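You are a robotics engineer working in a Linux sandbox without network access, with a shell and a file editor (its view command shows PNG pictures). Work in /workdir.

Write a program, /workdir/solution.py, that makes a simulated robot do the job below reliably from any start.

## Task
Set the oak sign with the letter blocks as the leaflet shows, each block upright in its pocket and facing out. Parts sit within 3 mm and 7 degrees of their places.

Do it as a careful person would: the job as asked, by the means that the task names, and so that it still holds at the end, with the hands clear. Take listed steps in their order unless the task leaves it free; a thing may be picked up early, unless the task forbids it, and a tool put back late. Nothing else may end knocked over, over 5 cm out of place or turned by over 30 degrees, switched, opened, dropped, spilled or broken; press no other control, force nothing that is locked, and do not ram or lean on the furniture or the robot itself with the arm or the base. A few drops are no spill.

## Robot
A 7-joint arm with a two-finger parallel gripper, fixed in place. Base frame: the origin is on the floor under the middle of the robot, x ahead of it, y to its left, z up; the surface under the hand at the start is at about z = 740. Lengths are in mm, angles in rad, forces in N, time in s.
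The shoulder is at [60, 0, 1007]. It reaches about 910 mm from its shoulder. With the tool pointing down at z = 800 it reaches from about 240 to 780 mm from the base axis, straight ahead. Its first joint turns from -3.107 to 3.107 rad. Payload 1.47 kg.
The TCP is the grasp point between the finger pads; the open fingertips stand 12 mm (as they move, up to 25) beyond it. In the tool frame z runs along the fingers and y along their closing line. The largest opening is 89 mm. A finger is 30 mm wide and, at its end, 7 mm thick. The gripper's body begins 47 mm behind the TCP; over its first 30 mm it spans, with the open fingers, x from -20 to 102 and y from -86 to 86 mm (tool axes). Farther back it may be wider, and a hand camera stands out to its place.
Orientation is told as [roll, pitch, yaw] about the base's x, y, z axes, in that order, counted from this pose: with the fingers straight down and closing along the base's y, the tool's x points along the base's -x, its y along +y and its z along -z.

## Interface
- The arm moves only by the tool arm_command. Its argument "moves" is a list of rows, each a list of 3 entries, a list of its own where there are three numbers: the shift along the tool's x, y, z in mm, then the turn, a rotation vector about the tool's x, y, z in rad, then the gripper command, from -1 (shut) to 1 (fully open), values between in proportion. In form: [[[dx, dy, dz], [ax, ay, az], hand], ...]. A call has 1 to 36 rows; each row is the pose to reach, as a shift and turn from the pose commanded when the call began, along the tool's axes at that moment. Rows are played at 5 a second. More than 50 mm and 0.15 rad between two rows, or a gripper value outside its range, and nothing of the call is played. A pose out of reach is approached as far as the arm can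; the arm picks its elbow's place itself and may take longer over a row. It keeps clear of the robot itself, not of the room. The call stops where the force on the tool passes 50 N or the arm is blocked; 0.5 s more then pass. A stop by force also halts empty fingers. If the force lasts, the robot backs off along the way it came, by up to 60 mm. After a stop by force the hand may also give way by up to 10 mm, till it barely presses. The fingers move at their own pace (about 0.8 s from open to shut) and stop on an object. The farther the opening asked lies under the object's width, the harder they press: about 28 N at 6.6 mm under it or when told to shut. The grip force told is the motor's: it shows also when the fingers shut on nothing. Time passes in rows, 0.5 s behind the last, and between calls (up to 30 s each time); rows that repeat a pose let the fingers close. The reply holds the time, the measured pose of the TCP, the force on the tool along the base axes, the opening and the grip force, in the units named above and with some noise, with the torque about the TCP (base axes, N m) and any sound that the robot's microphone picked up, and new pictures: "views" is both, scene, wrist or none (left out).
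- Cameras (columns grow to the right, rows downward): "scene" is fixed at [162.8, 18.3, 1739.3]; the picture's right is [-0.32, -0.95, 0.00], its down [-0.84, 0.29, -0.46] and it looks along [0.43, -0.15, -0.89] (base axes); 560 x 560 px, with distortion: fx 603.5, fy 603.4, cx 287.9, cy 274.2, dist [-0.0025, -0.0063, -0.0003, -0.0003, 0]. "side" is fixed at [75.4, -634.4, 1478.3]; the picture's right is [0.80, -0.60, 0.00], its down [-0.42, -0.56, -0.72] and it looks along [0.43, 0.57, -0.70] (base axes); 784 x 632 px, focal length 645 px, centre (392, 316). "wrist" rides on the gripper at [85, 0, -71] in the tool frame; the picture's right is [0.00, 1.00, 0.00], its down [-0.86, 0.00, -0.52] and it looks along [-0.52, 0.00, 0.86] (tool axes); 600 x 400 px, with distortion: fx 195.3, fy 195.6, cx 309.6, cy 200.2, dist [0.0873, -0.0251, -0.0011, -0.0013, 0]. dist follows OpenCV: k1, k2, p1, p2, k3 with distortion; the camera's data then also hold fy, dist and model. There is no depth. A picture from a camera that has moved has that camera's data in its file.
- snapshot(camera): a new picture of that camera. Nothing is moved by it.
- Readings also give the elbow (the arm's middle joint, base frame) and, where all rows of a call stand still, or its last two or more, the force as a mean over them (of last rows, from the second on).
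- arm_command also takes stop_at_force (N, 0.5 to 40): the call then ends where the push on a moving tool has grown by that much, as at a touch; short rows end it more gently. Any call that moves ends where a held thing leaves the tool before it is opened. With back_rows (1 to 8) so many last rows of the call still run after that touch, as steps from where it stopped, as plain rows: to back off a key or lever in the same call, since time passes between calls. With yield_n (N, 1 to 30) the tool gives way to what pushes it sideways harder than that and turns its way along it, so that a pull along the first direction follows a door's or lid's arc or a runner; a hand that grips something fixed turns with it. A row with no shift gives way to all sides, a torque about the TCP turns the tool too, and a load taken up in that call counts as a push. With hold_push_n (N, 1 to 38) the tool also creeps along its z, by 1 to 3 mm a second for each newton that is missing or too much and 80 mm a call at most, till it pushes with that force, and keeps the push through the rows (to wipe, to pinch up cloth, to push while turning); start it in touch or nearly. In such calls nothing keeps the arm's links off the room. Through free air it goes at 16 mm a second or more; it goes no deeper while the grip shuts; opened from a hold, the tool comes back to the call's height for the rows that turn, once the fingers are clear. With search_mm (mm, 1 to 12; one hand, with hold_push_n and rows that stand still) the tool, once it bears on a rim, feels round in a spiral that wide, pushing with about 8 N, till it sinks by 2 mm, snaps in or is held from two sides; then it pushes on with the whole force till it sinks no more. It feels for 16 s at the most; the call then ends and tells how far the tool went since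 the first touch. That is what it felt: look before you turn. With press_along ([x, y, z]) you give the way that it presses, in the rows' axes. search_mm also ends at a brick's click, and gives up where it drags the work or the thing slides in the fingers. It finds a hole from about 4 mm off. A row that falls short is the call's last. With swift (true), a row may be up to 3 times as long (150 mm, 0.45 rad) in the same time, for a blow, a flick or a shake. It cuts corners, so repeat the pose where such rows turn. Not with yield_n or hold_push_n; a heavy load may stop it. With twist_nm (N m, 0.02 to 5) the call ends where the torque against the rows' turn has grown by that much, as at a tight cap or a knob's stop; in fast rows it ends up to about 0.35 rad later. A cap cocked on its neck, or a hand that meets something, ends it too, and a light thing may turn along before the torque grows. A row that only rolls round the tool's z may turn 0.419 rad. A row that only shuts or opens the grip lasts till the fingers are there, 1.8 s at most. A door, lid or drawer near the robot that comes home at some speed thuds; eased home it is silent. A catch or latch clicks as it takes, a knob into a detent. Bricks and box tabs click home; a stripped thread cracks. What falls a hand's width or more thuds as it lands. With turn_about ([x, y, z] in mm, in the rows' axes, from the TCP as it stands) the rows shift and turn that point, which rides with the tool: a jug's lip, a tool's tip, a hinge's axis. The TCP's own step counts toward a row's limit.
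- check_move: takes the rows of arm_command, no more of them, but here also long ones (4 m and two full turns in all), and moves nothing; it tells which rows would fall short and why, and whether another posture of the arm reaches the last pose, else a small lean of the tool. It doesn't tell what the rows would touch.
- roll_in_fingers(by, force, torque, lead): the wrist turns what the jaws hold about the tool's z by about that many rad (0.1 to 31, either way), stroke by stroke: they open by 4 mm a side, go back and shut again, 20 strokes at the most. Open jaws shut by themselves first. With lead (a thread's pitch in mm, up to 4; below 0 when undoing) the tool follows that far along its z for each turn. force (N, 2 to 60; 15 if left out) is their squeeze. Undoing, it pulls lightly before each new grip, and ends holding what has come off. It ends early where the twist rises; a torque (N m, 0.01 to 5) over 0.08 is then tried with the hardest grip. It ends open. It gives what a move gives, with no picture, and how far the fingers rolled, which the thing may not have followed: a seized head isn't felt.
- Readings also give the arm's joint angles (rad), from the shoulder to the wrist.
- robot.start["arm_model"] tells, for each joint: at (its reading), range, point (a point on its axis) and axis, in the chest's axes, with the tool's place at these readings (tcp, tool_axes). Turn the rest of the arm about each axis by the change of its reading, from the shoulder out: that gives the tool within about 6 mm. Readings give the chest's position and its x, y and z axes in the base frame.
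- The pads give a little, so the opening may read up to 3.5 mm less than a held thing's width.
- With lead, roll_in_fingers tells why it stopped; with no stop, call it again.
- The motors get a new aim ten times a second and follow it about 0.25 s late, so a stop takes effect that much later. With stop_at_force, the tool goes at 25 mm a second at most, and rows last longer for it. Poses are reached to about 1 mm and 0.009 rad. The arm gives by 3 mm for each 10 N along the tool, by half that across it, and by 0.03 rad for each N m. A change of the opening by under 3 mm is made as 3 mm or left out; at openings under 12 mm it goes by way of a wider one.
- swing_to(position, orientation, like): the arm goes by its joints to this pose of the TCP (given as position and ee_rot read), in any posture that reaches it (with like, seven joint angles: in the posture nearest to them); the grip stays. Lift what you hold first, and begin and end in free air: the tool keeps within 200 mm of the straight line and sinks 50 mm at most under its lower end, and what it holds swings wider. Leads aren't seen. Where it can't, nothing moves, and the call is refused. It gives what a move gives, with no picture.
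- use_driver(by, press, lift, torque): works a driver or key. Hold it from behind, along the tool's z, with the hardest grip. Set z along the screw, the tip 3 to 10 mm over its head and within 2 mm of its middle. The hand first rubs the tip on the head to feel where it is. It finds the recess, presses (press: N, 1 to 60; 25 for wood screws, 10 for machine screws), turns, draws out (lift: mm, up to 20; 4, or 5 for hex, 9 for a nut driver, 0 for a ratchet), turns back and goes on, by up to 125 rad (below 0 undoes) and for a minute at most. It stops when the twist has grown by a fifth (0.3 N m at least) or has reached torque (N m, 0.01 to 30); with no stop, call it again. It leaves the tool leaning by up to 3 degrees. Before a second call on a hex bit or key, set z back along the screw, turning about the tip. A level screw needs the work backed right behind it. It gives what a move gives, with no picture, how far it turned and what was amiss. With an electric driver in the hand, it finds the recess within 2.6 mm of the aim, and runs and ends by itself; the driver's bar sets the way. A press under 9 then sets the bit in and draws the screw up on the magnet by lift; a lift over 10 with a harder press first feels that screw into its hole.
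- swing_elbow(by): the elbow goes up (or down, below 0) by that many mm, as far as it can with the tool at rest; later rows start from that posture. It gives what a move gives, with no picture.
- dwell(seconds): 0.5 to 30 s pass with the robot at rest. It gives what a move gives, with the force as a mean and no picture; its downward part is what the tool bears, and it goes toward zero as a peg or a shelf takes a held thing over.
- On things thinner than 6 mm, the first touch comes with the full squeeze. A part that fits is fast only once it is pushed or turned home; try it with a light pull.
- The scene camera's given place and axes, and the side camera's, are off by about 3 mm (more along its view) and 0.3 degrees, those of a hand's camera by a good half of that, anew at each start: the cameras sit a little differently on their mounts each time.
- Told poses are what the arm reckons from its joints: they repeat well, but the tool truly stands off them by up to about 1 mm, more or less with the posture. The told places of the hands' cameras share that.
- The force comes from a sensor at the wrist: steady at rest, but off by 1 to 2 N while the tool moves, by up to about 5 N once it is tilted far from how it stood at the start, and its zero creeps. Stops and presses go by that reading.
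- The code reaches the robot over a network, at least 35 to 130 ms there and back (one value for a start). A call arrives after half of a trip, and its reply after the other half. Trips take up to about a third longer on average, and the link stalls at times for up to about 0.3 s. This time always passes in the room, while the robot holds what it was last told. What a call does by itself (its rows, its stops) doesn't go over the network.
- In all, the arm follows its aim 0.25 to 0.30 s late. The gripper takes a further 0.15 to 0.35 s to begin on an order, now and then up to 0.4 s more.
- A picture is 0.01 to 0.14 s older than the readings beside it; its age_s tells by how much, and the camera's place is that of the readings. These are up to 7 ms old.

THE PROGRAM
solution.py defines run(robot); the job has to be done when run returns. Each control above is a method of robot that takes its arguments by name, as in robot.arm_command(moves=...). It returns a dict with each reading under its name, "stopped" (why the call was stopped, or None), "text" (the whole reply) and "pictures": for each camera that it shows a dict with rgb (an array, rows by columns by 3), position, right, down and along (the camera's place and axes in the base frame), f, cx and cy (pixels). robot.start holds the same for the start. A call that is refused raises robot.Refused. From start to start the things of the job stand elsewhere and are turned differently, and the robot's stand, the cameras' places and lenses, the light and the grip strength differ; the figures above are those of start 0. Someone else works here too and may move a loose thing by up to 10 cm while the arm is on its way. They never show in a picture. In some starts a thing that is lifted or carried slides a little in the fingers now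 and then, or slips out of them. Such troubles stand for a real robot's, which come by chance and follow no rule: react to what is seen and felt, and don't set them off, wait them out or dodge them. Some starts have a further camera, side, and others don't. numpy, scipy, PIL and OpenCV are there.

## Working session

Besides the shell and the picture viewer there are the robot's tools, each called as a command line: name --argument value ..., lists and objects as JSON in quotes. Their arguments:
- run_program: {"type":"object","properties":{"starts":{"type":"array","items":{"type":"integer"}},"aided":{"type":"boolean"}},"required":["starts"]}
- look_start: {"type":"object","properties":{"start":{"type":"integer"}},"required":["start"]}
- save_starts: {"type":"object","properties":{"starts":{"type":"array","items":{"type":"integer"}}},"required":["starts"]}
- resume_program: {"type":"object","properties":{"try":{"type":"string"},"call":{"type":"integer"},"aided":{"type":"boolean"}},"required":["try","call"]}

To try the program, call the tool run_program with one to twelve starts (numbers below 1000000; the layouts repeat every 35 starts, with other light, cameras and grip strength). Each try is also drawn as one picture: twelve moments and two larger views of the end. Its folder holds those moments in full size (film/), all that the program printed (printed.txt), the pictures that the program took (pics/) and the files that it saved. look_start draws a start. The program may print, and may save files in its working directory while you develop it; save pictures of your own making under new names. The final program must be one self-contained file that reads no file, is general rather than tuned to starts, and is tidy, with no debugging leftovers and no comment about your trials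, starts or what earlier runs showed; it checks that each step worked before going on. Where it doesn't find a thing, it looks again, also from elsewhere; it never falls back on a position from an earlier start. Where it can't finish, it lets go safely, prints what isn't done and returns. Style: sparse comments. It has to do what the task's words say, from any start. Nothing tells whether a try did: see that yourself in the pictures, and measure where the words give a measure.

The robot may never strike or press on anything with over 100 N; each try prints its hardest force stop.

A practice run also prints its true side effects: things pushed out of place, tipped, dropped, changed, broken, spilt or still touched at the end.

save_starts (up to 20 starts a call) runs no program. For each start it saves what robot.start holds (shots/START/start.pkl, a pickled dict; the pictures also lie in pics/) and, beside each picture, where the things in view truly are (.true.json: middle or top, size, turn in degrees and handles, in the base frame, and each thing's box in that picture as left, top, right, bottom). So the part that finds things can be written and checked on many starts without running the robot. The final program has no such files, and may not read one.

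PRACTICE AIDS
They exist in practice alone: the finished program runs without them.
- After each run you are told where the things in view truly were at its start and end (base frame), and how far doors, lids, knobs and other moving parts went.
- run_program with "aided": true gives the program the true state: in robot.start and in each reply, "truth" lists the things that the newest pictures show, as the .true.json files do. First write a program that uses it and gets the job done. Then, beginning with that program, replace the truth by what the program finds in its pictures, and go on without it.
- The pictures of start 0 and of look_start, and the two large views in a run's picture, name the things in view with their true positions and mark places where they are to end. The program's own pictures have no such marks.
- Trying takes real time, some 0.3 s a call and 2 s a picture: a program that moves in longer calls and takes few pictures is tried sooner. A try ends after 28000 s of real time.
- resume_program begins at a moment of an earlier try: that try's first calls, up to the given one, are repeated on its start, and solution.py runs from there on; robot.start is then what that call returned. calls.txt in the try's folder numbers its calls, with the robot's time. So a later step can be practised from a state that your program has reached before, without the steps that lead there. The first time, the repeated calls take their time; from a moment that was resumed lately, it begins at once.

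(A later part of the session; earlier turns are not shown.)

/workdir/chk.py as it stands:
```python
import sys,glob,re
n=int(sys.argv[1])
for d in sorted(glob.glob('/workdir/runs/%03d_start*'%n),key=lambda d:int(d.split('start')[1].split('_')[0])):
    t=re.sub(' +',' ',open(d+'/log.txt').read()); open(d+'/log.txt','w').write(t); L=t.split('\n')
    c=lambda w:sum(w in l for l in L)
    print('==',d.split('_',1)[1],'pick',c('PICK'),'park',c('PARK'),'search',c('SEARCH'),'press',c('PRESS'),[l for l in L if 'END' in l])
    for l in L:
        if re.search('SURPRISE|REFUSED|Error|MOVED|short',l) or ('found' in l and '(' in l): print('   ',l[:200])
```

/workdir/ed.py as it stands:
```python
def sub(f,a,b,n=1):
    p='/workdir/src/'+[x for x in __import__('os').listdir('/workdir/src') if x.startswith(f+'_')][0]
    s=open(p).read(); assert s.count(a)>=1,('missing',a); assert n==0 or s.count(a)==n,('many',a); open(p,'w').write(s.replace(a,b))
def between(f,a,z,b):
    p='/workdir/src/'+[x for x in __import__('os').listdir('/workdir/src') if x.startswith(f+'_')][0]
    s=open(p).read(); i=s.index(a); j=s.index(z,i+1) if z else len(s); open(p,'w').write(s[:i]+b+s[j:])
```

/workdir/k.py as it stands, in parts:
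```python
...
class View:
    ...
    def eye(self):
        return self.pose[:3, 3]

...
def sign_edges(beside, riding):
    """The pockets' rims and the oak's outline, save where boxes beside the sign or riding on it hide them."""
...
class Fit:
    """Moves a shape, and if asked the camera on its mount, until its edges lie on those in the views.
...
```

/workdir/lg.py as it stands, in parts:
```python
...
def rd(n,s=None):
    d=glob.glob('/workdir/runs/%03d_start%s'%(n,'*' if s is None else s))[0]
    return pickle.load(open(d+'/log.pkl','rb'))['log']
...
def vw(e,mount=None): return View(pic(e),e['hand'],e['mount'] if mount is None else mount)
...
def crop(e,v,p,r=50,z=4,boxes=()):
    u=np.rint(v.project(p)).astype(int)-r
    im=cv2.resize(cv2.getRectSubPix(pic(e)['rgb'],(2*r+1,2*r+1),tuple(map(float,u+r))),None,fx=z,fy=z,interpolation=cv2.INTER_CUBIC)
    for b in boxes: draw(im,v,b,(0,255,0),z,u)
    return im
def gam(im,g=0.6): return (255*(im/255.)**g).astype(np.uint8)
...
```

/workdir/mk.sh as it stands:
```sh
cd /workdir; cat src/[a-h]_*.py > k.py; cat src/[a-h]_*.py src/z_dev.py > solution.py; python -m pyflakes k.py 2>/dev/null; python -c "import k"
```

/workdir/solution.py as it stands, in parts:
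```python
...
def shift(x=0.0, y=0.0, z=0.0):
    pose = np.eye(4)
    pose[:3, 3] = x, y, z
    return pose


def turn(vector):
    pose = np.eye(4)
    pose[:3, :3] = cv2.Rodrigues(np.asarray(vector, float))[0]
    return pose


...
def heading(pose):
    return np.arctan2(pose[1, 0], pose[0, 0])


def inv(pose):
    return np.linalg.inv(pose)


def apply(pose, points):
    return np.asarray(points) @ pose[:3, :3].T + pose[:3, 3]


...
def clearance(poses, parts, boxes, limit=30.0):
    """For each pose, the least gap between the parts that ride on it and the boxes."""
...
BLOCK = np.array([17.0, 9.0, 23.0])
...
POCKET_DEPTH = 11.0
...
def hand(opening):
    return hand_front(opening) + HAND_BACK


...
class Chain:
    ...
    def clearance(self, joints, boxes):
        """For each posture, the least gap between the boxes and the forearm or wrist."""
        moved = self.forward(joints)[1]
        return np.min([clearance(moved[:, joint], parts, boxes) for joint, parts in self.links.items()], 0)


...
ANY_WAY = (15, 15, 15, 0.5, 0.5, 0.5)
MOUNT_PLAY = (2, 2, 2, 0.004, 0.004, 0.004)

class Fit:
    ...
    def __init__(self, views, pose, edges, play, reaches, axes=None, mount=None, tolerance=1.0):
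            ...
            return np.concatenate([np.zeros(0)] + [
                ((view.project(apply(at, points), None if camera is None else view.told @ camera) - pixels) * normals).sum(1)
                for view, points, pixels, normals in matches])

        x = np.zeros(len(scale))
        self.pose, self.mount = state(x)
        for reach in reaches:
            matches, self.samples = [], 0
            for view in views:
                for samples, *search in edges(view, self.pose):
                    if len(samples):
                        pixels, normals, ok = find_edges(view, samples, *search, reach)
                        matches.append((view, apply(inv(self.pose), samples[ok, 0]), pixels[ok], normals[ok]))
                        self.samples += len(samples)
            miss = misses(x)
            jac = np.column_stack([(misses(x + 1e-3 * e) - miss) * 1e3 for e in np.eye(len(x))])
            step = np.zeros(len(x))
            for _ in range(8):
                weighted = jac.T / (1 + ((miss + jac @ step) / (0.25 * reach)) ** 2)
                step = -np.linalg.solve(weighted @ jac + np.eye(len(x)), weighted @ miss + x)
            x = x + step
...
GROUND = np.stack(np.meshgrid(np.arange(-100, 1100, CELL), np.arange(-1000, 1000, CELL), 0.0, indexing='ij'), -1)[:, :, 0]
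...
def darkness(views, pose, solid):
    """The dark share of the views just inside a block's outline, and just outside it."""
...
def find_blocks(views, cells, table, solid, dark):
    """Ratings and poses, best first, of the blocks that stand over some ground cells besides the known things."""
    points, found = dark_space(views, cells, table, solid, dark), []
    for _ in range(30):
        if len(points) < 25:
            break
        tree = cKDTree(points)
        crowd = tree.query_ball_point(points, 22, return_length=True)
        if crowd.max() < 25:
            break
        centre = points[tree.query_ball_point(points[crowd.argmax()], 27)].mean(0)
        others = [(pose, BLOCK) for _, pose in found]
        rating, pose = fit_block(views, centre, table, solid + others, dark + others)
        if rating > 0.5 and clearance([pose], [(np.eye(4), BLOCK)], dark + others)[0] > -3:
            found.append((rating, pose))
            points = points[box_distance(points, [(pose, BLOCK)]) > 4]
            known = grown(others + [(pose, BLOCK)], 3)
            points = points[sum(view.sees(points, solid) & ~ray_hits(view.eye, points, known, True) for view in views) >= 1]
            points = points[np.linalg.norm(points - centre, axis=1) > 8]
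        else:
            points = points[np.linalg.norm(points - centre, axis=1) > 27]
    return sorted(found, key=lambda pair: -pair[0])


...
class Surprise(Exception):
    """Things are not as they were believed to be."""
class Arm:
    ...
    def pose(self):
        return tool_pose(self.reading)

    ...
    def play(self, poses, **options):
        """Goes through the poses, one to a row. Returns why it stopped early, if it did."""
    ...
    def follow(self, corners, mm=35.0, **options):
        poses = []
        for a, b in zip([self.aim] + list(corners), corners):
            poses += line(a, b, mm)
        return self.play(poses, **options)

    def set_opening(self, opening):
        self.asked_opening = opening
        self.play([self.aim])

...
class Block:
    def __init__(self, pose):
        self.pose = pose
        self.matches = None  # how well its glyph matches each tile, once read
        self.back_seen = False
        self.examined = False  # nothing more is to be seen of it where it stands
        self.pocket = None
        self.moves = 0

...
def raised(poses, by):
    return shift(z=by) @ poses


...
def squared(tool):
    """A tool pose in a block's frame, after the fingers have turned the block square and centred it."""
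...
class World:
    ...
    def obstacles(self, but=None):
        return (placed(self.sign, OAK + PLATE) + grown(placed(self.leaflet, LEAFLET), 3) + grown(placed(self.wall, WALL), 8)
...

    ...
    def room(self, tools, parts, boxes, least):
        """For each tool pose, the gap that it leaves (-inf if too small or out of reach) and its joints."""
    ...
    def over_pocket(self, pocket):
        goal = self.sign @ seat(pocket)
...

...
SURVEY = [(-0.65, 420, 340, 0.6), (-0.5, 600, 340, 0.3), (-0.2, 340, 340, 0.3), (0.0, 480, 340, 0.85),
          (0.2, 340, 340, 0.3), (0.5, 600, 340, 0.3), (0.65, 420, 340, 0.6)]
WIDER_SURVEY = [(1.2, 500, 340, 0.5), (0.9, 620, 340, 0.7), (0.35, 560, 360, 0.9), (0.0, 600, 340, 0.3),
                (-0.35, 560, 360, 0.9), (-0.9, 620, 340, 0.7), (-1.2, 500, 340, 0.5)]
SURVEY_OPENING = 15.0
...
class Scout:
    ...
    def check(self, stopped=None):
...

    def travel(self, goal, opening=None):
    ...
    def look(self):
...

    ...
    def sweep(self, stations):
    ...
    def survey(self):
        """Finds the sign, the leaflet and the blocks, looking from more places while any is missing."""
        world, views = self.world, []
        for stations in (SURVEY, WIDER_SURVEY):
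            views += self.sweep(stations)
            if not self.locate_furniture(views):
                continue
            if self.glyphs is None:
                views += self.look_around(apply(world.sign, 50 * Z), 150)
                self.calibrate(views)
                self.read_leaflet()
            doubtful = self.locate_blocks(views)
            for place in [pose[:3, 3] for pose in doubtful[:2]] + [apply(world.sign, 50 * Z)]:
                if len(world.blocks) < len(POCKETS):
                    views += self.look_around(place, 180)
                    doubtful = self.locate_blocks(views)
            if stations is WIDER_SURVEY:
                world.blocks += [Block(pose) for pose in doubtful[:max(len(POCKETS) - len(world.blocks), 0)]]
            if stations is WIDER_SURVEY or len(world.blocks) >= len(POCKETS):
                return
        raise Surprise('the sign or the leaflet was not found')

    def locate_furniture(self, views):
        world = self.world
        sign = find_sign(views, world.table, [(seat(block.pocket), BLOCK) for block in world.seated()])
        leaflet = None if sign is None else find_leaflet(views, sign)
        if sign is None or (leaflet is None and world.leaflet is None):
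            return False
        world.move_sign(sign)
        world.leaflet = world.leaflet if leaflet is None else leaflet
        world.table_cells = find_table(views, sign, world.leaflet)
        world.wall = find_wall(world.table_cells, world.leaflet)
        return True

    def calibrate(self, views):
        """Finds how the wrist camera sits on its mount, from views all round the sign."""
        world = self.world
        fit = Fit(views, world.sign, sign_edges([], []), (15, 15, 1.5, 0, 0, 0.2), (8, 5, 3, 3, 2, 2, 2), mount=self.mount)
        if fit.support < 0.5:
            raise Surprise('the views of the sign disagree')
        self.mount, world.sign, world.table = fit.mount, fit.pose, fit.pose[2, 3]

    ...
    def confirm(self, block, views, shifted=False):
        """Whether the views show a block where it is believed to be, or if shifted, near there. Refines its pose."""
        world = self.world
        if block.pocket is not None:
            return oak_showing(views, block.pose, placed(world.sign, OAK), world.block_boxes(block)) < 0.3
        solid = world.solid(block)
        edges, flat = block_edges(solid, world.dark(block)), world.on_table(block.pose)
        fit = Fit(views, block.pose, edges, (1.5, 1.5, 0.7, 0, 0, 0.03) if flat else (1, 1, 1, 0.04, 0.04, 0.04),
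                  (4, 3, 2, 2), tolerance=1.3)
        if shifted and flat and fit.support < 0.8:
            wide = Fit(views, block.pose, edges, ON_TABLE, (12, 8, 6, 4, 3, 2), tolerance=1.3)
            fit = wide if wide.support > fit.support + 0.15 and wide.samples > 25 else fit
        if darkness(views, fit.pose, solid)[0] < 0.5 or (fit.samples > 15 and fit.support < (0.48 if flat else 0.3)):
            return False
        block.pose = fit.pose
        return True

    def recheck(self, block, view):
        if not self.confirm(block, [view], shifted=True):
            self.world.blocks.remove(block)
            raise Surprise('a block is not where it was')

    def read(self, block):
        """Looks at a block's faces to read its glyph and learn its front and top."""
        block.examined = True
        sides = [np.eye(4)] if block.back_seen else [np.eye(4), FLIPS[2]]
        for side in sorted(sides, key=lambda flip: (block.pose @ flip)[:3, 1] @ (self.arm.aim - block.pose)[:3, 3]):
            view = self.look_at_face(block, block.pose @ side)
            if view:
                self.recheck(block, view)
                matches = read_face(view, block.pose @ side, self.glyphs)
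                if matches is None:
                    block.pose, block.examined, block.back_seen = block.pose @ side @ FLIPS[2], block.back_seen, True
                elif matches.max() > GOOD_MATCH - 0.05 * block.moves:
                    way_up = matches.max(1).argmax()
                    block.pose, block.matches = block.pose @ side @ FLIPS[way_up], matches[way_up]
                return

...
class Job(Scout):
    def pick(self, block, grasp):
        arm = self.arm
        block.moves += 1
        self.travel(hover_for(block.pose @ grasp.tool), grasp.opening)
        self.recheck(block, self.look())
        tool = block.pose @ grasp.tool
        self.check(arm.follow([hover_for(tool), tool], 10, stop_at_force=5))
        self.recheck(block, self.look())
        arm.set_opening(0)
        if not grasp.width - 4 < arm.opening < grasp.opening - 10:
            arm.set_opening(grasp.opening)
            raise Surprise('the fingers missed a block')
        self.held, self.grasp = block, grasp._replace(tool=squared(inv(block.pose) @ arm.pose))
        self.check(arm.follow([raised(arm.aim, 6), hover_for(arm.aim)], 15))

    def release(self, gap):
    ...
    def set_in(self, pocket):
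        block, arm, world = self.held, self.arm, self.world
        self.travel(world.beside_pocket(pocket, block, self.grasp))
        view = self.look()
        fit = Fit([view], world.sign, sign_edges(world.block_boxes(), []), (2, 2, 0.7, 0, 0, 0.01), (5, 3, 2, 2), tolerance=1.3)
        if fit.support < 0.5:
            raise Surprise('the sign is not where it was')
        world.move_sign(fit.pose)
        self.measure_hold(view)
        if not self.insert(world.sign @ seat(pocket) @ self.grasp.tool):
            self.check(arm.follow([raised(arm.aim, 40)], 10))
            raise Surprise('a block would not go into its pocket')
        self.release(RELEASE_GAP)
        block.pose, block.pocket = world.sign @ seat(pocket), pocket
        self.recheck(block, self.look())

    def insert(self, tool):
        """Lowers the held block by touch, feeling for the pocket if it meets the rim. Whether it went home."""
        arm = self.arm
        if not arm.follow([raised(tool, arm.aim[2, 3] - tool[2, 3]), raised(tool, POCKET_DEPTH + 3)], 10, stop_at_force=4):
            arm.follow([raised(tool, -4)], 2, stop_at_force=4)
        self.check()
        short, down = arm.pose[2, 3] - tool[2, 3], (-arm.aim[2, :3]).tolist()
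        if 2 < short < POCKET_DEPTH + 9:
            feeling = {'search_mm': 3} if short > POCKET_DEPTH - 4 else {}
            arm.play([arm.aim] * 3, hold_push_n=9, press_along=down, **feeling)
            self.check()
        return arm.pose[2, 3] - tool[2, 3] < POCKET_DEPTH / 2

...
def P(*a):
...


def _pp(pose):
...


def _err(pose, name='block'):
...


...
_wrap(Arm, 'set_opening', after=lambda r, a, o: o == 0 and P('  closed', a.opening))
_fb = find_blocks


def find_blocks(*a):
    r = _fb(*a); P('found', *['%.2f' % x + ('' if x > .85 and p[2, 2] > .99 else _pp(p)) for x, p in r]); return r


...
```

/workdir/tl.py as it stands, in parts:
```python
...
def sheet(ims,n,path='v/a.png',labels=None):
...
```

View /workdir/v/a.png

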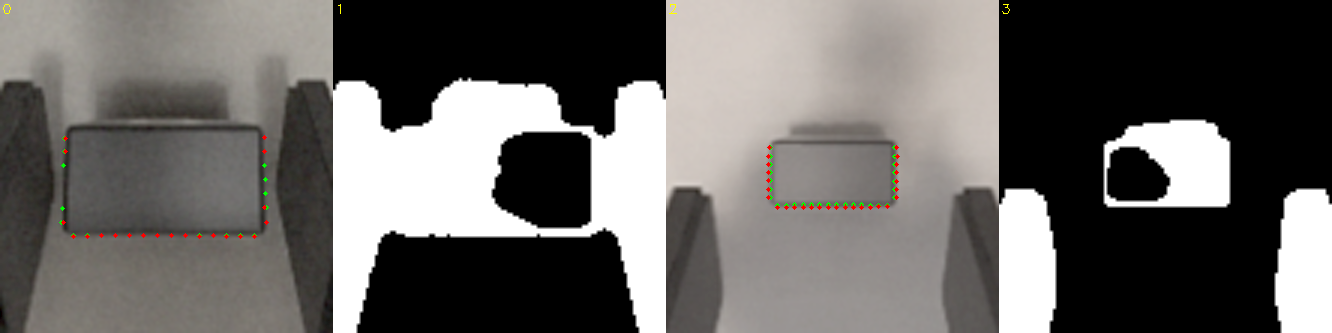

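```bash
cd /workdir && for s in 11 14 20 31; do grep -B7 "slipped" runs/011_start$s/log.txt | grep -E "PICK|closed|stopped stopped" | cut -c1-130; done; cat > t19.py <<'E'
from lg import *
for n,s in [(11,s) for s in (11,20,28,34,33,31,14,4)]+[(10,s) for s in (1,4,7,8,9)]+[(9,0),(9,2),(9,3)]:
    L=rd(n,s); k_=[i for i,e in enumerate(L) if not np.allclose(e['mount'],np.eye(4))][0]; e=L[k_]
    print(n,s,np.array([Fit([vw(x,e['mount'])],e['sign'],sign_edges([],[]),(2,2,.7,0,0,.01),(3,2),tolerance=1.3).support for x in L[:k_]]),np.array([x['tool'][2,3]-740 for x in L[k_-4:k_]]).round())
E
python t19.py
```

```text
 563 c284 closed 18.00
 566 c287 stopped stopped in row 6: the held thing left the tool; th [471.6 44.9 912.7] [-0.3 -0.2 1.5]
 795 c416 closed 18.00
 798 c419 stopped stopped in row 15: the held thing left the tool; t [315. 62.4 908.8] [ 0. -0.6 0.6]
 347 c169 closed 18.00
 350 c172 stopped stopped in row 17: the held thing left the tool; t [ 475.9 -143.2 875.4] [-0.3 -0.4 -0.1]
 587 c313 PICK E (596.0 -369.7 762.4 y-63.3 z1.00) w 18.00 32.00 cost 0.27 tilt 0.00 [-0. 0. 21.]
 599 c321 closed 18.00
 602 c324 stopped stopped in row 11: the held thing left the tool; t [608.1 -77. 874.4] [ 0. -0.2 0.5]
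 383 c219 closed 18.00
 582 c334 PICK ? (836.2 -290.7 763.1 y140.1 z1.00) w 18.00 32.00 cost 0.68 tilt 30.00 [ 6.5 -0. 17.26]
 596 c342 closed 18.00
 599 c345 stopped stopped in row 6: the held thing left the tool; th [ 756.1 -253.6 846.5] [-0.5 -0.1 0.2]
 872 c509 PICK U (597.6 462.4 764.1 y-78.9 z1.00) w 18.00 32.00 cost 0.27 tilt 0.00 [ 0. 0. 21.]
 886 c518 closed 18.00
 886 c519 stopped stopped in row 4: the held thing left the tool; th [596.9 460.4 834.3] [-0.2 0.2 -0.1]
1050 c612 closed 18.00
1053 c615 stopped stopped in row 10: the held thing left the tool; t [630.5 -37.8 911.4] [-0.1 0. -0.5]
 437 c232 PICK ? (773.4 346.6 763.8 y98.4 z1.00) w 34.00 48.00 cost 1.08 tilt 20.00 [-0. 2.19 12.03]
 453 c241 closed 33.90
 456 c244 stopped stopped in row 14: the held thing left the tool; t [460.5 390.4 846.1] [0.1 0.7 0.7]
 829 c457 PICK I (560.7 298.7 763.2 y103.9 z1.00) w 18.00 32.00 cost 0.27 tilt 0.00 [-0. 0. 21.]
 842 c465 closed 18.00
 842 c466 stopped stopped in row 4: the held thing left the tool; th [560.6 299. 835.4] [-1. -0.4 1.7]
11 11 [0.98 0.75 0.98 0.93 0.88 0.88 0.91 0.99 0.99 0.96 1.  ] [143. 132. 131. 143.]
11 20 [0.98 0.89 1.   0.98 1.   0.78 0.79 0.26 0.32 0.2  0.22] [130. 142. 131. 131.]
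11 28 [0.72 0.98 0.86 0.87 0.86 0.96 0.8  1.   0.99 0.97 1.  ] [133. 145. 133. 133.]
11 34 [0.99 0.9  0.99 0.98 0.96 0.84 0.87 0.96 0.97 0.92 0.97] [130. 142. 130. 130.]
11 33 [0.97 1.   0.9  0.85 0.89 0.98 0.91 1.   0.96 0.91 1.  ] [133. 145. 133. 133.]
11 31 [0.91 0.82 0.99 0.9  1.   0.88 0.97 0.93 0.88 0.93 0.96] [133. 145. 133. 133.]
11 14 [0.92 0.83 1.   0.8  0.95 0.78 0.84 0.95 0.97 0.94 0.94] [132. 143. 132. 131.]
11 4 [0.94 1.   1.   0.95 1.   0.96 0.96 0.99 0.94 0.93 1.  ] [128. 140. 128. 128.]
10 1 [0.91 0.89 1.   1.   1.   0.71 0.95 0.99 0.99 0.97 0.99] [133. 144. 132. 133.]
10 4 [0.93 1.   0.95 0.93 1.   0.97 0.96 0.22 0.18 0.26 0.25] [127. 139. 128. 128.]
10 7 [1.   0.99 1.   1.   0.92 0.87 0.99 0.99 0.99 0.98 0.98] [134. 145. 133. 133.]
10 8 [0.84 0.76 0.98 0.96 0.91 0.89 0.88 1.   0.99 0.97 0.97] [126. 138. 126. 126.]
10 9 [0.91 0.89 1.   1.   0.89 0.94 0.95 0.92 0.98 0.93] [137. 149. 137. 137.]
9 0 [0.89 0.87 0.99 0.85 0.91 0.92 0.83 0.99 0.99 0.96 1.  ] [134. 145. 133. 133.]
9 2 [0.95 0.86 1.   1.   0.99 0.85 1.   1.   0.98 0.97 0.99] [143. 131. 131. 143.]
9 3 [0.94 0.96 0.99 0.9  1.   0.99 0.89 0.95 1.   0.92 1.  ] [134. 146. 134. 134.]
```

```bash
cd /workdir && python - <<'E'
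from ed import *
sub('h','''        if darkness(views, fit.pose, solid)[0] < 0.5 or (fit.samples > 15 and fit.support < (0.48 if flat else 0.3)):
            return False
        block.pose = fit.pose
        return True
''','''        if darkness(views, fit.pose, solid)[0] > 0.5:
            there = fit.samples < 15 or fit.support > (0.48 if flat else 0.3)
        else:  # gone, or in glare
            there = fit.samples >= 15 and fit.support > 0.7
        if there:
            block.pose = fit.pose
        return there
''')
between('h','    def recheck','    def read(','''    def recheck(self, block, view):
        """Calls for a survey if a view fails to show a block, unless one has since overruled such a view."""
        if not self.confirm(block, [view], shifted=True) and not block.doubted:
            block.doubted = True
            raise Surprise('a block is not where it was')

''')
sub('g',"        self.pocket = None\n","        self.doubted = False\n        self.pocket = None\n")
sub('h',"        self.held, self.grasp = block, grasp._replace(tool=squared(inv(block.pose) @ arm.pose))\n","        self.held, self.grasp = block, grasp._replace(tool=squared(inv(block.pose) @ arm.pose))\n        block.doubted = False\n")
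sub('h','''        if fit.support < 0.5:
            raise Surprise('the views of the sign disagree')
''','''        for view in views:
            alone = Fit([view], fit.pose, sign_edges([], []), SIGN_PLAY, (3, 2), tolerance=1.3)
            if alone.samples > 100 and alone.support < 0.45:
                raise Surprise('the views of the sign disagree')
''')
sub('h',"[]), (2, 2, 0.7, 0, 0, 0.01), (5, 3, 2, 2)","[]), SIGN_PLAY, (5, 3, 2, 2)")
sub('d',"MOUNT_PLAY =","SIGN_PLAY = (2, 2, 0.7, 0, 0, 0.01)\nMOUNT_PLAY =")
sub('h','''        world, views = self.world, []
        for stations in (SURVEY, WIDER_SURVEY):
            views += self.sweep(stations)
''','''        world = self.world
        for stations in (SURVEY, WIDER_SURVEY):
            views = self.sweep(stations)
''')
sub('h','''WIDER_SURVEY = [(1.2, 500, 340, 0.5), (0.9, 620, 340, 0.7), (0.35, 560, 360, 0.9), (0.0, 600, 340, 0.3),
                (-0.35, 560, 360, 0.9), (-0.9, 620, 340, 0.7), (-1.2, 500, 340, 0.5)]''','''WIDER_SURVEY = sorted(SURVEY + [(-1.2, 500, 340, 0.5), (-0.9, 620, 340, 0.7), (-0.35, 560, 360, 0.9), (0.0, 600, 340, 0.3),
                                (0.35, 560, 360, 0.9), (0.9, 620, 340, 0.7), (1.2, 500, 340, 0.5)])''')
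sub('h','''        if not arm.follow([raised(tool, arm.aim[2, 3] - tool[2, 3]), raised(tool, POCKET_DEPTH + 3)], 10, stop_at_force=4):
            arm.follow([raised(tool, -4)], 2, stop_at_force=4)
''','''        above = [raised(tool, arm.aim[2, 3] - tool[2, 3]), raised(tool, POCKET_DEPTH + 3)]
        touched = arm.follow(above, 10, stop_at_force=4) or arm.follow([raised(tool, -7)], 2, stop_at_force=4)
''')
sub('h',"        return arm.pose[2, 3] - tool[2, 3] < POCKET_DEPTH / 2","        return bool(touched) and arm.pose[2, 3] - tool[2, 3] < POCKET_DEPTH / 2")
sub('e','''        if rating > 0.5 and clearance([pose], [(np.eye(4), BLOCK)], dark + others)[0] > -3:
''','''        if (rating > 0.4 and np.linalg.norm(GROUND[cells][:, :2] - pose[:2, 3], axis=1).min() < 8
                and clearance([pose], [(np.eye(4), BLOCK)], solid + dark + others)[0] > -13
                and clearance([pose], [(np.eye(4), BLOCK)], dark + others)[0] > -3):
''')
sub('z',"_fb = find_blocks\n","""_DROPS = ()
_si = Job.set_in; _n = [0]


def _drop(j, pocket):
    _n[0] += 1
    if _n[0] in _DROPS:
        rng = np.random.default_rng(int(abs(j.world.sign[0, 3])) + _n[0] + 1000 * _SEED)
        for _ in range(30):
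            w = j.world
            tool = w.sign @ shift(rng.uniform(-130, 130), rng.uniform(-55, 55), w.over_pocket(0)[2, 3] - w.table) @ turn(Z * rng.normal(0, .7)) @ j.grasp.tool
            if w.room([tool], hand(50), w.obstacles(j.held), 5)[0][0] > 0: break
        j.travel(tool); j.arm.set_opening(45); j.arm.play([j.arm.aim] * 5); j.look()
        P('DROP', _pp(inv(w.sign) @ tool @ inv(j.grasp.tool)), *['%s y%d t%d' % (apply(inv(w.sign), t['centre']).round(), t['yaw'] - np.degrees(heading(w.sign)), t['tilt']) for t in _truth['now'] if 'block' in t['name'] and min(np.linalg.norm(b.pose[:3, 3] - t['centre']) for b in w.blocks) > 4])
        j.check('left the tool')
    return _si(j, pocket)


Job.set_in = _drop
_fb = find_blocks
""")
sub('z',"'' if x > .85 and p[2, 2] > .99 else _pp(p))","'' if x > .8 and p[2, 2] > .99 and p[2, 3] < 767 else _pp(p) + _err(p))")
E
sed -i 's/MOVED|short/MOVED|DROP|short/; s/l\[:200\]/re.sub(r"( [01]\\.\\d\\d)+ ", " ", l)[:230]/' chk.py
sh mk.sh; sed -i 's/^_DROPS = ()/_DROPS = (2, 7, 12); _SEED = 0/' solution.py; grep -n "_DROPS =" solution.py; python -c "import solution"
```

```text
1536:_DROPS = (2, 7, 12); _SEED = 0
```

run_program --starts '[5,6,10,12,13,15]' --aided true

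```text
start 5: the program ran to its end; ended at 1478 s after 892 calls; force stops 0; side effects: none; picture: runs/012_start5/film.png
truly, at the start (base frame, mm): oak sign base middle [619.0, 41.0, 777.0], turned -80.0 degrees; letter block middle [470.0, -102.0, 763.0], turned -98.0 degrees; letter block middle [466.0, 114.0, 763.0], turned 25.0 degrees; letter block middle [653.0, 298.0, 763.0], turned 123.0 degrees; letter block middle [398.0, 41.0, 763.0], turned 147.0 degrees; letter block middle [501.0, 489.0, 763.0], turned 177.0 degrees; letter block middle [558.0, -326.0, 763.0], turned 87.0 degrees; letter block middle [562.0, 244.0, 763.0], turned 20.0 degrees; letter block middle [756.0, -175.0, 763.0], turned 145.0 degrees; letter block middle [483.0, 278.0, 763.0], turned -86.0 degrees; letter block middle [456.0, -304.0, 763.0], turned -126.0 degrees; letter block middle [681.0, -220.0, 763.0], turned 106.0 degrees
truly, at the end (base frame, mm): oak sign base middle [618.0, 40.0, 777.0], turned -79.0 degrees; letter block middle [636.0, 143.0, 827.0], turned -79.0 degrees; letter block middle [621.0, 66.0, 783.0], turned -79.0 degrees; letter block middle [657.0, 28.0, 827.0], turned -79.0 degrees; letter block middle [650.0, 67.0, 827.0], turned -79.0 degrees; letter block middle [664.0, -10.0, 827.0], turned -78.0 degrees; letter block middle [671.0, -49.0, 827.0], turned -79.0 degrees; letter block middle [570.0, 111.0, 783.0], turned -80.0 degrees; letter block middle [577.0, 73.0, 783.0], turned -79.0 degrees; letter block middle [585.0, 35.0, 783.0], turned -79.0 degrees; letter block middle [592.0, -4.0, 783.0], turned -79.0 degrees; letter block middle [461.0, -236.0, 763.0], turned 60.0 degrees; leaflet middle [833.0, 154.0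, 873.0], turned -90.0 degrees
Looking again: a block slipped out of the fingers
Looking again: a block slipped out of the fingers
Looking again: a block slipped out of the fingers
Not done: pocket 5 from the left in the front row lacks its block.
Not done: pocket 2 from the left in the back row lacks its block.

start 6: the program ran to its end; ended at 1691 s after 1000 calls; force stops 0; side effects: none; picture: runs/012_start6/film.png
truly, at the start (base frame, mm): oak sign base middle [639.0, -30.0, 777.0], turned -85.0 degrees; letter block middle [552.0, -221.0, 763.0], turned -142.0 degrees; letter block middle [820.0, 234.0, 763.0], turned 0.0 degrees; letter block middle [525.0, 12.0, 763.0], turned 85.0 degrees; letter block middle [378.0, -112.0, 763.0], turned 48.0 degrees; letter block middle [610.0, 184.0, 763.0], turned 117.0 degrees; letter block middle [749.0, -148.0, 763.0], turned 121.0 degrees; letter block middle [751.0, 139.0, 763.0], turned 165.0 degrees; letter block middle [760.0, -312.0, 763.0], turned 23.0 degrees; letter block middle [466.0, -34.0, 763.0], turned 45.0 degrees; letter block middle [546.0, -310.0, 763.0], turned 148.0 degrees; letter block middle [491.0, -160.0, 763.0], turned -66.0 degrees
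truly, at the end (base frame, mm): oak sign base middle [639.0, -30.0, 777.0], turned -85.0 degrees; letter block middle [667.0, 70.0, 827.0], turned -86.0 degrees; letter block middle [671.0, 30.0, 827.0], turned -85.0 degrees; letter block middle [677.0, -46.0, 827.0], turned -85.0 degrees; letter block middle [674.0, -8.0, 827.0], turned -85.0 degrees; letter block middle [680.0, -86.0, 827.0], turned -85.0 degrees; letter block middle [498.0, -114.0, 749.0], turned 41.0 degrees; letter block middle [599.0, 45.0, 783.0], turned -85.0 degrees; letter block middle [603.0, 6.0, 783.0], turned -85.0 degrees; letter block middle [649.0, -85.0, 777.0], turned -175.0 degrees; letter block middle [609.0, -72.0, 783.0], turned -85.0 degrees; letter block middle [612.0, -111.0, 783.0], turned -85.0 degrees
Looking again: a block slipped out of the fingers
Looking again: a block slipped out of the fingers
Looking again: a block is not where it was
Looking again: a block slipped out of the fingers
any calls')
                      ^^^^^^^^^^^^^^^^^^^^^^^^^^^^^^^^^^^^
RuntimeError: too many calls

start 10: the program ran to its end; ended at 1668 s after 1000 calls; force stops 0; side effects: sign block is still touched; picture: runs/012_start10/film.png
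truly, at the start (base frame, mm): oak sign base middle [533.0, 34.0, 777.0], turned 2.0 degrees; letter block middle [533.0, -274.0, 763.0], turned -151.0 degrees; letter block middle [778.0, 249.0, 763.0], turned 64.0 degrees; letter block middle [527.0, 502.0, 763.0], turned -5.0 degrees; letter block middle [712.0, -187.0, 763.0], turned 24.0 degrees; letter block middle [617.0, 452.0, 763.0], turned 40.0 degrees; letter block middle [675.0, -114.0, 763.0], turned -167.0 degrees; letter block middle [573.0, 333.0, 763.0], turned 157.0 degrees; letter block middle [773.0, 99.0, 763.0], turned -59.0 degrees; letter block middle [684.0, 145.0, 763.0], turned 98.0 degrees; letter block middle [740.0, 30.0, 763.0], turned 146.0 degrees; letter block middle [788.0, -28.0, 763.0], turned -132.0 degrees
truly, at the end (base frame, mm): oak sign base middle [533.0, 34.0, 777.0], turned 1.0 degrees; letter block middle [435.0, 68.0, 827.0], turned 1.0 degrees; letter block middle [474.0, 69.0, 827.0], turned 1.0 degrees; letter block middle [513.0, 70.0, 827.0], turned 1.0 degrees; letter block middle [455.0, 215.0, 757.0], turned -17.0 degrees; letter block middle [591.0, 71.0, 827.0], turned 1.0 degrees; letter block middle [630.0, 72.0, 827.0], turned 1.0 degrees; letter block middle [456.0, -2.0, 783.0], turned 1.0 degrees; letter block middle [495.0, -1.0, 783.0], turned 1.0 degrees; letter block middle [534.0, 0.0, 783.0], turned 1.0 degrees; letter block middle [573.0, 1.0, 783.0], turned 1.0 degrees; letter block middle [612.0, 2.0, 783.0], turned 1.0 degrees
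Looking again: a block would not go into its pocket
Looking again: a block slipped out of the fingers
Looking again: a block slipped out of the fingers
Looking again: a block slipped out of the fingers
Looking again: a block slipped out of the fingers
Looking again: a block slipped out of the fingers
any calls')
                      ^^^^^^^^^^^^^^^^^^^^^^^^^^^^^^^^^^^^
RuntimeError: too many calls

start 12: the program ran to its end; ended at 1859 s after 1000 calls; force stops 0; side effects: none; picture: runs/012_start12/film.png
truly, at the start (base frame, mm): oak sign base middle [613.0, 226.0, 777.0], turned -94.0 degrees; letter block middle [446.0, -72.0, 763.0], turned -177.0 degrees; letter block middle [691.0, 424.0, 763.0], turned 167.0 degrees; letter block middle [536.0, 485.0, 763.0], turned 147.0 degrees; letter block middle [692.0, -8.0, 763.0], turned -131.0 degrees; letter block middle [399.0, 268.0, 763.0], turned -97.0 degrees; letter block middle [574.0, 1.0, 763.0], turned 85.0 degrees; letter block middle [603.0, 393.0, 763.0], turned 165.0 degrees; letter block middle [630.0, -136.0, 763.0], turned 142.0 degrees; letter block middle [499.0, 307.0, 763.0], turned 50.0 degrees; letter block middle [561.0, -108.0, 763.0], turned 47.0 degrees; letter block middle [586.0, -224.0, 763.0], turned 5.0 degrees
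truly, at the end (base frame, mm): oak sign base middle [613.0, 226.0, 777.0], turned -94.0 degrees; letter block middle [601.0, 118.0, 783.0], turned -88.0 degrees; letter block middle [652.0, 282.0, 827.0], turned -94.0 degrees; letter block middle [647.0, 204.0, 827.0], turned -95.0 degrees; letter block middle [650.0, 243.0, 827.0], turned -94.0 degrees; letter block middle [644.0, 166.0, 827.0], turned -94.0 degrees; letter block middle [710.0, 295.0, 749.0], turned 15.0 degrees; letter block middle [585.0, 307.0, 783.0], turned -94.0 degrees; letter block middle [582.0, 268.0, 783.0], turned -94.0 degrees; letter block middle [579.0, 229.0, 783.0], turned -94.0 degrees; letter block middle [576.0, 189.0, 783.0], turned -94.0 degrees; letter block middle [573.0, 151.0, 783.0], turned -94.0 degrees
Looking again: a block slipped out of the fingers
Looking again: a block slipped out of the fingers
Looking again: a block slipped out of the fingers
any calls')
                      ^^^^^^^^^^^^^^^^^^^^^^^^^^^^^^^^^^^^
RuntimeError: too many calls

start 13: the program ran to its end; ended at 1744 s after 1000 calls; force stops 0; side effects: none; picture: runs/012_start13/film.png
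truly, at the start (base frame, mm): oak sign base middle [689.0, -29.0, 777.0], turned 113.0 degrees; letter block middle [679.0, -353.0, 763.0], turned -110.0 degrees; letter block middle [673.0, 208.0, 763.0], turned 1.0 degrees; letter block middle [452.0, 88.0, 763.0], turned 9.0 degrees; letter block middle [681.0, -435.0, 763.0], turned 84.0 degrees; letter block middle [419.0, 139.0, 763.0], turned -58.0 degrees; letter block middle [469.0, -61.0, 763.0], turned 82.0 degrees; letter block middle [748.0, 257.0, 763.0], turned -76.0 degrees; letter block middle [570.0, -334.0, 763.0], turned -140.0 degrees; letter block middle [488.0, 18.0, 763.0], turned 79.0 degrees; letter block middle [639.0, -491.0, 763.0], turned -4.0 degrees; letter block middle [544.0, -145.0, 763.0], turned -34.0 degrees
truly, at the end (base frame, mm): oak sign base middle [689.0, -29.0, 777.0], turned 113.0 degrees; letter block middle [699.0, -49.0, 774.0], turned -157.0 degrees; letter block middle [678.0, -97.0, 827.0], turned 113.0 degrees; letter block middle [663.0, -61.0, 827.0], turned 113.0 degrees; letter block middle [648.0, -25.0, 827.0], turned 113.0 degrees; letter block middle [658.0, 36.0, 777.0], turned 23.0 degrees; letter block middle [618.0, 47.0, 827.0], turned 113.0 degrees; letter block middle [751.0, -88.0, 783.0], turned 113.0 degrees; letter block middle [735.0, -52.0, 783.0], turned 112.0 degrees; letter block middle [720.0, -16.0, 783.0], turned 113.0 degrees; letter block middle [706.0, 20.0, 783.0], turned 113.0 degrees; letter block middle [690.0, 56.0, 783.0], turned 113.0 degrees; leaflet middle [914.0, -50.0, 873.0], turned -90.0 degrees
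Looking again: a block slipped out of the fingers
Looking again: a block slipped out of the fingers
Looking again: a block slipped out of the fingers
Looking again: a block slipped out of the fingers
any calls')
                      ^^^^^^^^^^^^^^^^^^^^^^^^^^^^^^^^^^^^
RuntimeError: too many calls

start 15: the program ran to its end; ended at 1743 s after 1000 calls; force stops 0; side effects: none; picture: runs/012_start15/film.png
truly, at the start (base frame, mm): oak sign base middle [528.0, -96.0, 777.0], turned 30.0 degrees; letter block middle [396.0, -249.0, 763.0], turned -147.0 degrees; letter block middle [603.0, 185.0, 763.0], turned -176.0 degrees; letter block middle [677.0, 95.0, 763.0], turned 17.0 degrees; letter block middle [429.0, -358.0, 763.0], turned 22.0 degrees; letter block middle [536.0, 67.0, 763.0], turned -140.0 degrees; letter block middle [724.0, -360.0, 763.0], turned 93.0 degrees; letter block middle [578.0, 314.0, 763.0], turned -139.0 degrees; letter block middle [613.0, -323.0, 763.0], turned 17.0 degrees; letter block middle [391.0, 256.0, 763.0], turned 16.0 degrees; letter block middle [601.0, -398.0, 763.0], turned -160.0 degrees; letter block middle [505.0, -287.0, 763.0], turned -156.0 degrees
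truly, at the end (base frame, mm): oak sign base middle [528.0, -96.0, 777.0], turned 30.0 degrees; letter block middle [425.0, -113.0, 827.0], turned 30.0 degrees; letter block middle [460.0, -94.0, 827.0], turned 30.0 degrees; letter block middle [527.0, -55.0, 827.0], turned 29.0 degrees; letter block middle [493.0, -74.0, 827.0], turned 30.0 degrees; letter block middle [561.0, -36.0, 827.0], turned 30.0 degrees; letter block middle [595.0, -16.0, 827.0], turned 30.0 degrees; letter block middle [477.0, -164.0, 783.0], turned 30.0 degrees; letter block middle [511.0, -145.0, 783.0], turned 29.0 degrees; letter block middle [545.0, -125.0, 783.0], turned 30.0 degrees; letter block middle [578.0, -106.0, 783.0], turned 30.0 degrees; letter block middle [612.0, -87.0, 783.0], turned 30.0 degrees; leaflet middle [833.0, -26.0, 873.0], turned -89.0 degrees
Looking again: a block slipped out of the fingers
Looking again: a block slipped out of the fingers
Looking again: a block slipped out of the fingers
Looking again: a block slipped out of the fingers
Looking again: a block slipped out of the fingers
Looking again: a block slipped out of the fingers
Looking again: a block is not where it was
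Looking again: a block slipped out of the fingers
Looking again: a block slipped out of the fingers
any calls')
                      ^^^^^^^^^^^^^^^^^^^^^^^^^^^^^^^^^^^^
RuntimeError: too many calls
```

```bash
cd /workdir; for s in 5 6 10 12 13 15; do echo == $s; grep -E "DROP|found .*\(|would not|left the tool; t" runs/012_start$s/log.txt | grep -v text| sed -E 's/ +/ /g; s/( [01]\.[0-9]{2})+ / /' | cut -c1-170; done
```

```text
== 5
 344 c190 DROP (108.9 -4.2 114.0 y5.6 z1.00) [108. -4. 43.] y6 t0
 387 c225 found 0.80(632.8 -66.9 783.4 y-73.5 z-1.00)ERR [-1.2 0.1 0.4] -0 t0
 482 c275 stopped stopped in row 9: the held thing left the tool; th [ 513.1 -264.3 853. ] [ 1.3 -0.8 -0.5]
 837 c512 DROP (-22.9 6.8 149.0 y1.2 z1.00) [-24. 7. 43.] y0 t0
== 6
 316 c171 DROP (14.3 3.7 114.0 y-32.5 z1.00) [56. 3. 36.] y-89 t90
 765 c437 DROP (14.9 -49.4 149.4 y11.9 z1.00) [ -26. -103. 9.] y148 t90 [ -68. -170. 23.] y16 t0 [56. 4. 37.] y-89 t90
 810 c473 found 0.99(536.9 -11.6 748.8 y63.3 z0.00)ERR [ 0.9 0.4 -0.2] 0 t90 0.97
1507 c875 DROP (48.3 -49.6 148.9 y-23.2 z1.00) [ 73. -149. 9.] y126 t90 [56. 4. 37.] y-89 t90
1551 c911 found 0.98(498.2 -114.3 748.9 y41.2 z0.00)ERR [ 0.2 -0.3 -0.1] 0 t90
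== 10
 286 c144 SURPRISE a block would not go into its pocket
 374 c205 DROP (125.7 -28.6 114.0 y-7.7 z1.00) [170. -54. 9.] y27 t90
 416 c240 found 0.97(704.1 -14.0 749.2 y28.6 z0.00)ERR [ 0.1 -0. 0.2] -0 t90
 605 c341 stopped the held thing left the tool; the commanded pose i [ 515.2 -157.8 874.9] [-1.9 -2.1 -0.8]
 653 c377 found 0.97(559.2 -169.2 756.3 y139.4 z0.00)ERR [ 0.2 -0.2 -0.7] 0 t90
 736 c418 DROP (-62.5 -20.6 114.0 y-30.5 z1.00) [-84. -38. 40.] y-32 t90
 812 c474 found 0.83(450.1 -4.8 780.3 y-30.4 z0.01)ERR [0.1 0.2 0.3] 1 t90
 889 c516 stopped stopped in row 6: the held thing left the tool; th [458.2 -86.7 877. ] [ 0.6 -0.9 -0.5]
1115 c656 DROP (-77.4 34.8 149.7 y17.7 z1.00) [-76. 36. 133.] y21 t0
1510 c900 found 0.97(398.2 160.5 756.6 y108.9 z0.00)ERR [ 0.2 -0.5 -0.4] -142 t90
== 12
 338 c183 DROP (128.2 -19.8 114.0 y16.2 z1.00) [177. -35. 9.] y57 t90
 383 c219 found 0.98(565.4 51.6 748.8 y142.2 z0.00)ERR [ 0.4 -0.4 -0.2] 179 t90
 724 c412 DROP (108.9 -4.2 114.0 y5.6 z1.00) [108. -4. 43.] y6 t0
 899 c538 found 0.73(600.1 117.4 784.4 y-90.5 z-1.00)ERR [-0.9 -0.6 1.4] -2 t0
1191 c679 DROP (-11.5 41.3 149.6 y-26.5 z1.00) [108. -5. 42.] y6 t0 [-77. 90. 8.] y109 t90
1232 c714 found 0.97(710.9 294.0 749.1 y-164.9 z0.00)ERR [ 0.9 -1. 0.1] -180 t90 0.61(599.6 117.6 784.1 y-88.1 z-1.00)ERR [-1.4 -0.4 1.1] -0 t0
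1442 c826 found 0.72(600.1 117.7 785.7 y-90.1 z-1.00)ERR [-0.9 -0.3 2.7] -2 t0
1664 c913 found 0.66(600.3 117.4 784.0 y-87.4 z-1.00)ERR [-0.7 -0.6 1. ] 1 t0
== 13
 342 c183 DROP (-88.8 31.2 114.0 y24.5 z1.00) [-93. 36. 99.] y23 t18
 384 c218 found 0.76(691.8 -123.0 837.2 y135.9 z-1.00)ERR [-1.2 -0. -0.8] 1 t0
 630 c350 DROP (8.7 15.8 114.0 y59.4 z1.00) [-22. -3. 35.] y-269 t90
 982 c569 stopped stopped in row 10: the held thing left the tool; t [466.4 117.5 914.9] [-1.2 -1. -0.6]
1302 c749 DROP (57.7 -22.5 149.8 y36.4 z1.00) [-23. -3. 34.] y-269 t90 [72. 2. 37.] y-89 t90
== 15
 335 c179 DROP (-62.9 51.3 114.0 y4.1 z1.00) [-63. 60. 98.] y4 t13
 380 c215 found 0.86(465.4 -105.1 824.2 y34.5 z0.02)ERR [-0.6 0.9 0.2] -2 t90
 546 c298 stopped stopped in row 1: the held thing left the tool; th [ 523.3 -285.6 840.2] [-0.6 0. -1.2]
 732 c405 DROP (-3.6 44.7 114.0 y93.2 z1.00) [-4. 42. 99.] y93 t0
 778 c441 found 0.83(502.9 -59.7 837.7 y123.5 z-1.00)ERR [-0.1 0.3 -0.3] 0 t0
 954 c543 DROP (-129.1 -29.1 149.5 y-88.4 z1.00) [-186. -24. 17.] y-201 t90
 998 c579 found 0.97(376.9 -207.8 756.7 y22.9 z0.00)ERR [-0.1 0.2 -0.3] -165 t90
1044 c597 stopped stopped in row 24: the held thing left the tool; t [ 382.8 -302.3 936.1] [ 1. -1.3 -0.5]
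1096 c633 found 0.96(404.3 -228.3 756.7 y64.3 z0.00)ERR [ 0.3 -0.3 -0.3] 2 t90
1145 c655 stopped stopped in row 4: the held thing left the tool; th [ 384. -270.2 826.3] [-0.2 -0.6 -1.1]
1193 c692 found 0.98(415.4 -267.3 748.6 y155.7 z0.00)ERR [ 0.4 -0.3 -0.4] 180 t90
1276 c741 found 0.98(357.7 -338.7 748.8 y155.0 z0.00)ERR [-0.3 0.3 -0.2] 180 t90
1403 c803 stopped stopped in row 23: the held thing left the tool; t [ 352.6 -357.2 899.3] [-0.2 -0.9 -0.5]
1454 c839 found 0.98(254.1 -479.6 748.9 y-20.3 z0.00)ERR [ 0.1 0.4 -0.1] -179 t90
1499 c857 stopped stopped in row 5: the held thing left the tool; th [ 342.1 -315.4 875. ] [ 1.5 -1.3 -0.6]
1545 c893 found 0.96(212.3 -276.9 756.7 y-30.9 z0.00)ERR [ 0.3 -0.9 -0.3] 173 t90
```

```bash
cd /workdir && cat > t20.py <<'E'
from lg import *
CASES=[(5,512,(-24,7,43)),(6,171,(56,4,37)),(12,412,(108,-4,43)),(13,350,(-22,-3,35)),(13,749,(72,2,37)),(10,656,(-76,36,133)),(5,190,(108,-4,43)),(10,418,(-84,-38,40)),(13,183,(-93,36,99)),(15,405,(-4,42,99))]
def case(k):
    s,c,p=CASES[k]; L=rd(12,s); L=[e for e in L if e['call']>c+1]
    m=[i for i,e in enumerate(L) if e['tag']=='pick']+[len(L)]
    return L[:min(m[0],33)],apply(L[0]['sign'],p)
if __name__=='__main__':
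    ims=[]
    for k_ in range(5):
        L,p=case(k_)
        print([e['tag'][:2] for e in L])
        for e in [L[2]]+[e for e in L if e['tag']=='look_from'][-4:]:
            ims.append(gam(crop(e,vw(e),p,45,3),0.5))
    sheet(ims,5)
E
python t20.py; grep -E "PICK|closed|PARK|left the tool; t" runs/012_start15/log.txt | grep -v text | tail -32 | cut -c1-130
```

```text
['sw', 'sw', 'sw', 'sw', 'sw', 'sw', 'sw', 'lo', 'lo', 'lo', 'lo', 'sw', 'sw', 'sw', 'sw', 'sw', 'sw', 'sw', 'sw', 'sw', 'sw', 'sw', 'sw', 'sw', 'sw', 'lo', 'lo', 'lo', 'lo']
['sw', 'sw', 'sw', 'sw', 'sw', 'sw', 'sw', 'lo', 'lo', 'lo', 'lo', 'sw', 'sw', 'sw', 'sw', 'sw', 'sw', 'sw', 'sw', 'sw', 'sw', 'sw', 'sw', 'sw', 'sw', 'lo', 'lo', 'lo', 'lo']
['sw', 'sw', 'sw', 'sw', 'sw', 'sw', 'sw', 'lo', 'lo', 'lo', 'lo', 'sw', 'sw', 'sw', 'sw', 'sw', 'sw', 'sw', 'sw', 'sw', 'sw', 'sw', 'sw', 'sw', 'sw', 'lo', 'lo', 'lo', 'lo', 'lo', 'lo', 'lo', 'lo']
['sw', 'sw', 'sw', 'sw', 'sw', 'sw', 'sw', 'lo', 'lo', 'lo', 'lo', 'sw', 'sw', 'sw', 'sw', 'sw', 'sw', 'sw', 'sw', 'sw', 'sw', 'sw', 'sw', 'sw', 'sw', 'lo', 'lo', 'lo', 'lo']
['sw', 'sw', 'sw', 'sw', 'sw', 'sw', 'sw', 'lo', 'lo', 'lo', 'lo', 'sw', 'sw', 'sw', 'sw', 'sw', 'sw', 'sw', 'sw', 'sw', 'sw', 'sw', 'sw', 'sw', 'sw', 'lo', 'lo', 'lo', 'lo']
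1016 c584 PICK I (377.1 -207.6 757.0 y-93.6 z0.00) w 18.00 32.00 cost 1.03 tilt 30.00 [-19.26  -0.     6.5 ]
1041 c594   closed 18.00
1042 c595 PARK (370.0 -315.0 762.6 y-158.0 z1.00)
1044 c597   stopped stopped in row 24: the held thing left the tool; t [ 382.8 -302.3  936.1] [ 1.  -1.3 -0.5]
1128 c645 PICK I (404.2 -227.8 757.0 y-168.2 z-0.00) w 18.00 32.00 cost 2.72 tilt 70.00 [25.55 -0.   23.49]
1145 c654   closed 18.00
1145 c655   stopped stopped in row 4: the held thing left the tool; th [ 384.  -270.2  826.3] [-0.2 -0.6 -1.1]
1214 c697 PICK ? (414.8 -266.5 748.7 y155.8 z0.00) w 34.00 48.00 cost 2.72 tilt 40.00 [  0.    23.11 -11.84]
1297 c746 PICK ? (358.0 -338.7 748.7 y155.2 z0.00) w 34.00 48.00 cost 2.49 tilt 30.00 [ 0.   23.14 12.21]
1310 c754   closed 34.10
1311 c755 PARK (360.0 -340.0 762.6 y176.4 z1.00)
1341 c771 PICK I (360.1 -339.9 763.3 y-3.3 z-1.00) w 18.00 32.00 cost 1.53 tilt 60.00 [ 16.45   0.   -15.5 ]
1362 c781   closed 18.00
1364 c782 PARK (360.0 -340.0 756.6 y-93.6 z0.00)
1380 c791 PICK I (360.4 -340.3 757.2 y-93.7 z0.00) w 18.00 32.00 cost 1.03 tilt 30.00 [19.26  0.    6.5 ]
1400 c800   closed 18.00
1402 c801 PARK (360.0 -340.0 762.6 y-93.6 z1.00)
1403 c803   stopped stopped in row 23: the held thing left the tool; t [ 352.6 -357.2  899.3] [-0.2 -0.9 -0.5]
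1477 c845 PICK I (254.3 -479.6 749.3 y159.2 z0.00) w 34.00 48.00 cost 2.64 tilt 40.00 [ -0.   -23.11  11.84]
1491 c853   closed 34.10
1492 c854 PARK (340.0 -340.0 762.6 y174.5 z1.00)
1499 c857   stopped stopped in row 5: the held thing left the tool; th [ 342.1 -315.4  875. ] [ 1.5 -1.3 -0.6]
1566 c898 PICK I (212.4 -276.5 757.1 y-147.1 z0.00) w 18.00 32.00 cost 0.27 tilt 0.00 [-15.   0.   0.]
1581 c906   closed 18.00
1582 c907 PARK (355.0 -335.0 756.6 y176.4 z0.00)
1596 c916 PICK I (355.9 -334.8 757.0 y176.4 z0.00) w 18.00 32.00 cost 1.03 tilt 30.00 [-19.26  -0.     6.5 ]
1618 c926   closed 18.00
1619 c927 PARK (355.0 -335.0 762.6 y176.4 z1.00)
1636 c937 PICK I (353.1 -334.8 763.0 y176.2 z1.00) w 18.00 32.00 cost 0.27 tilt 0.00 [ 0. -0. 21.]
1649 c945   closed 18.00
1680 c958 PICK N (545.2 -280.2 762.7 y38.0 z1.00) w 18.00 32.00 cost 0.27 tilt 0.00 [-0.  0. 21.]
1696 c967   closed 18.00
```

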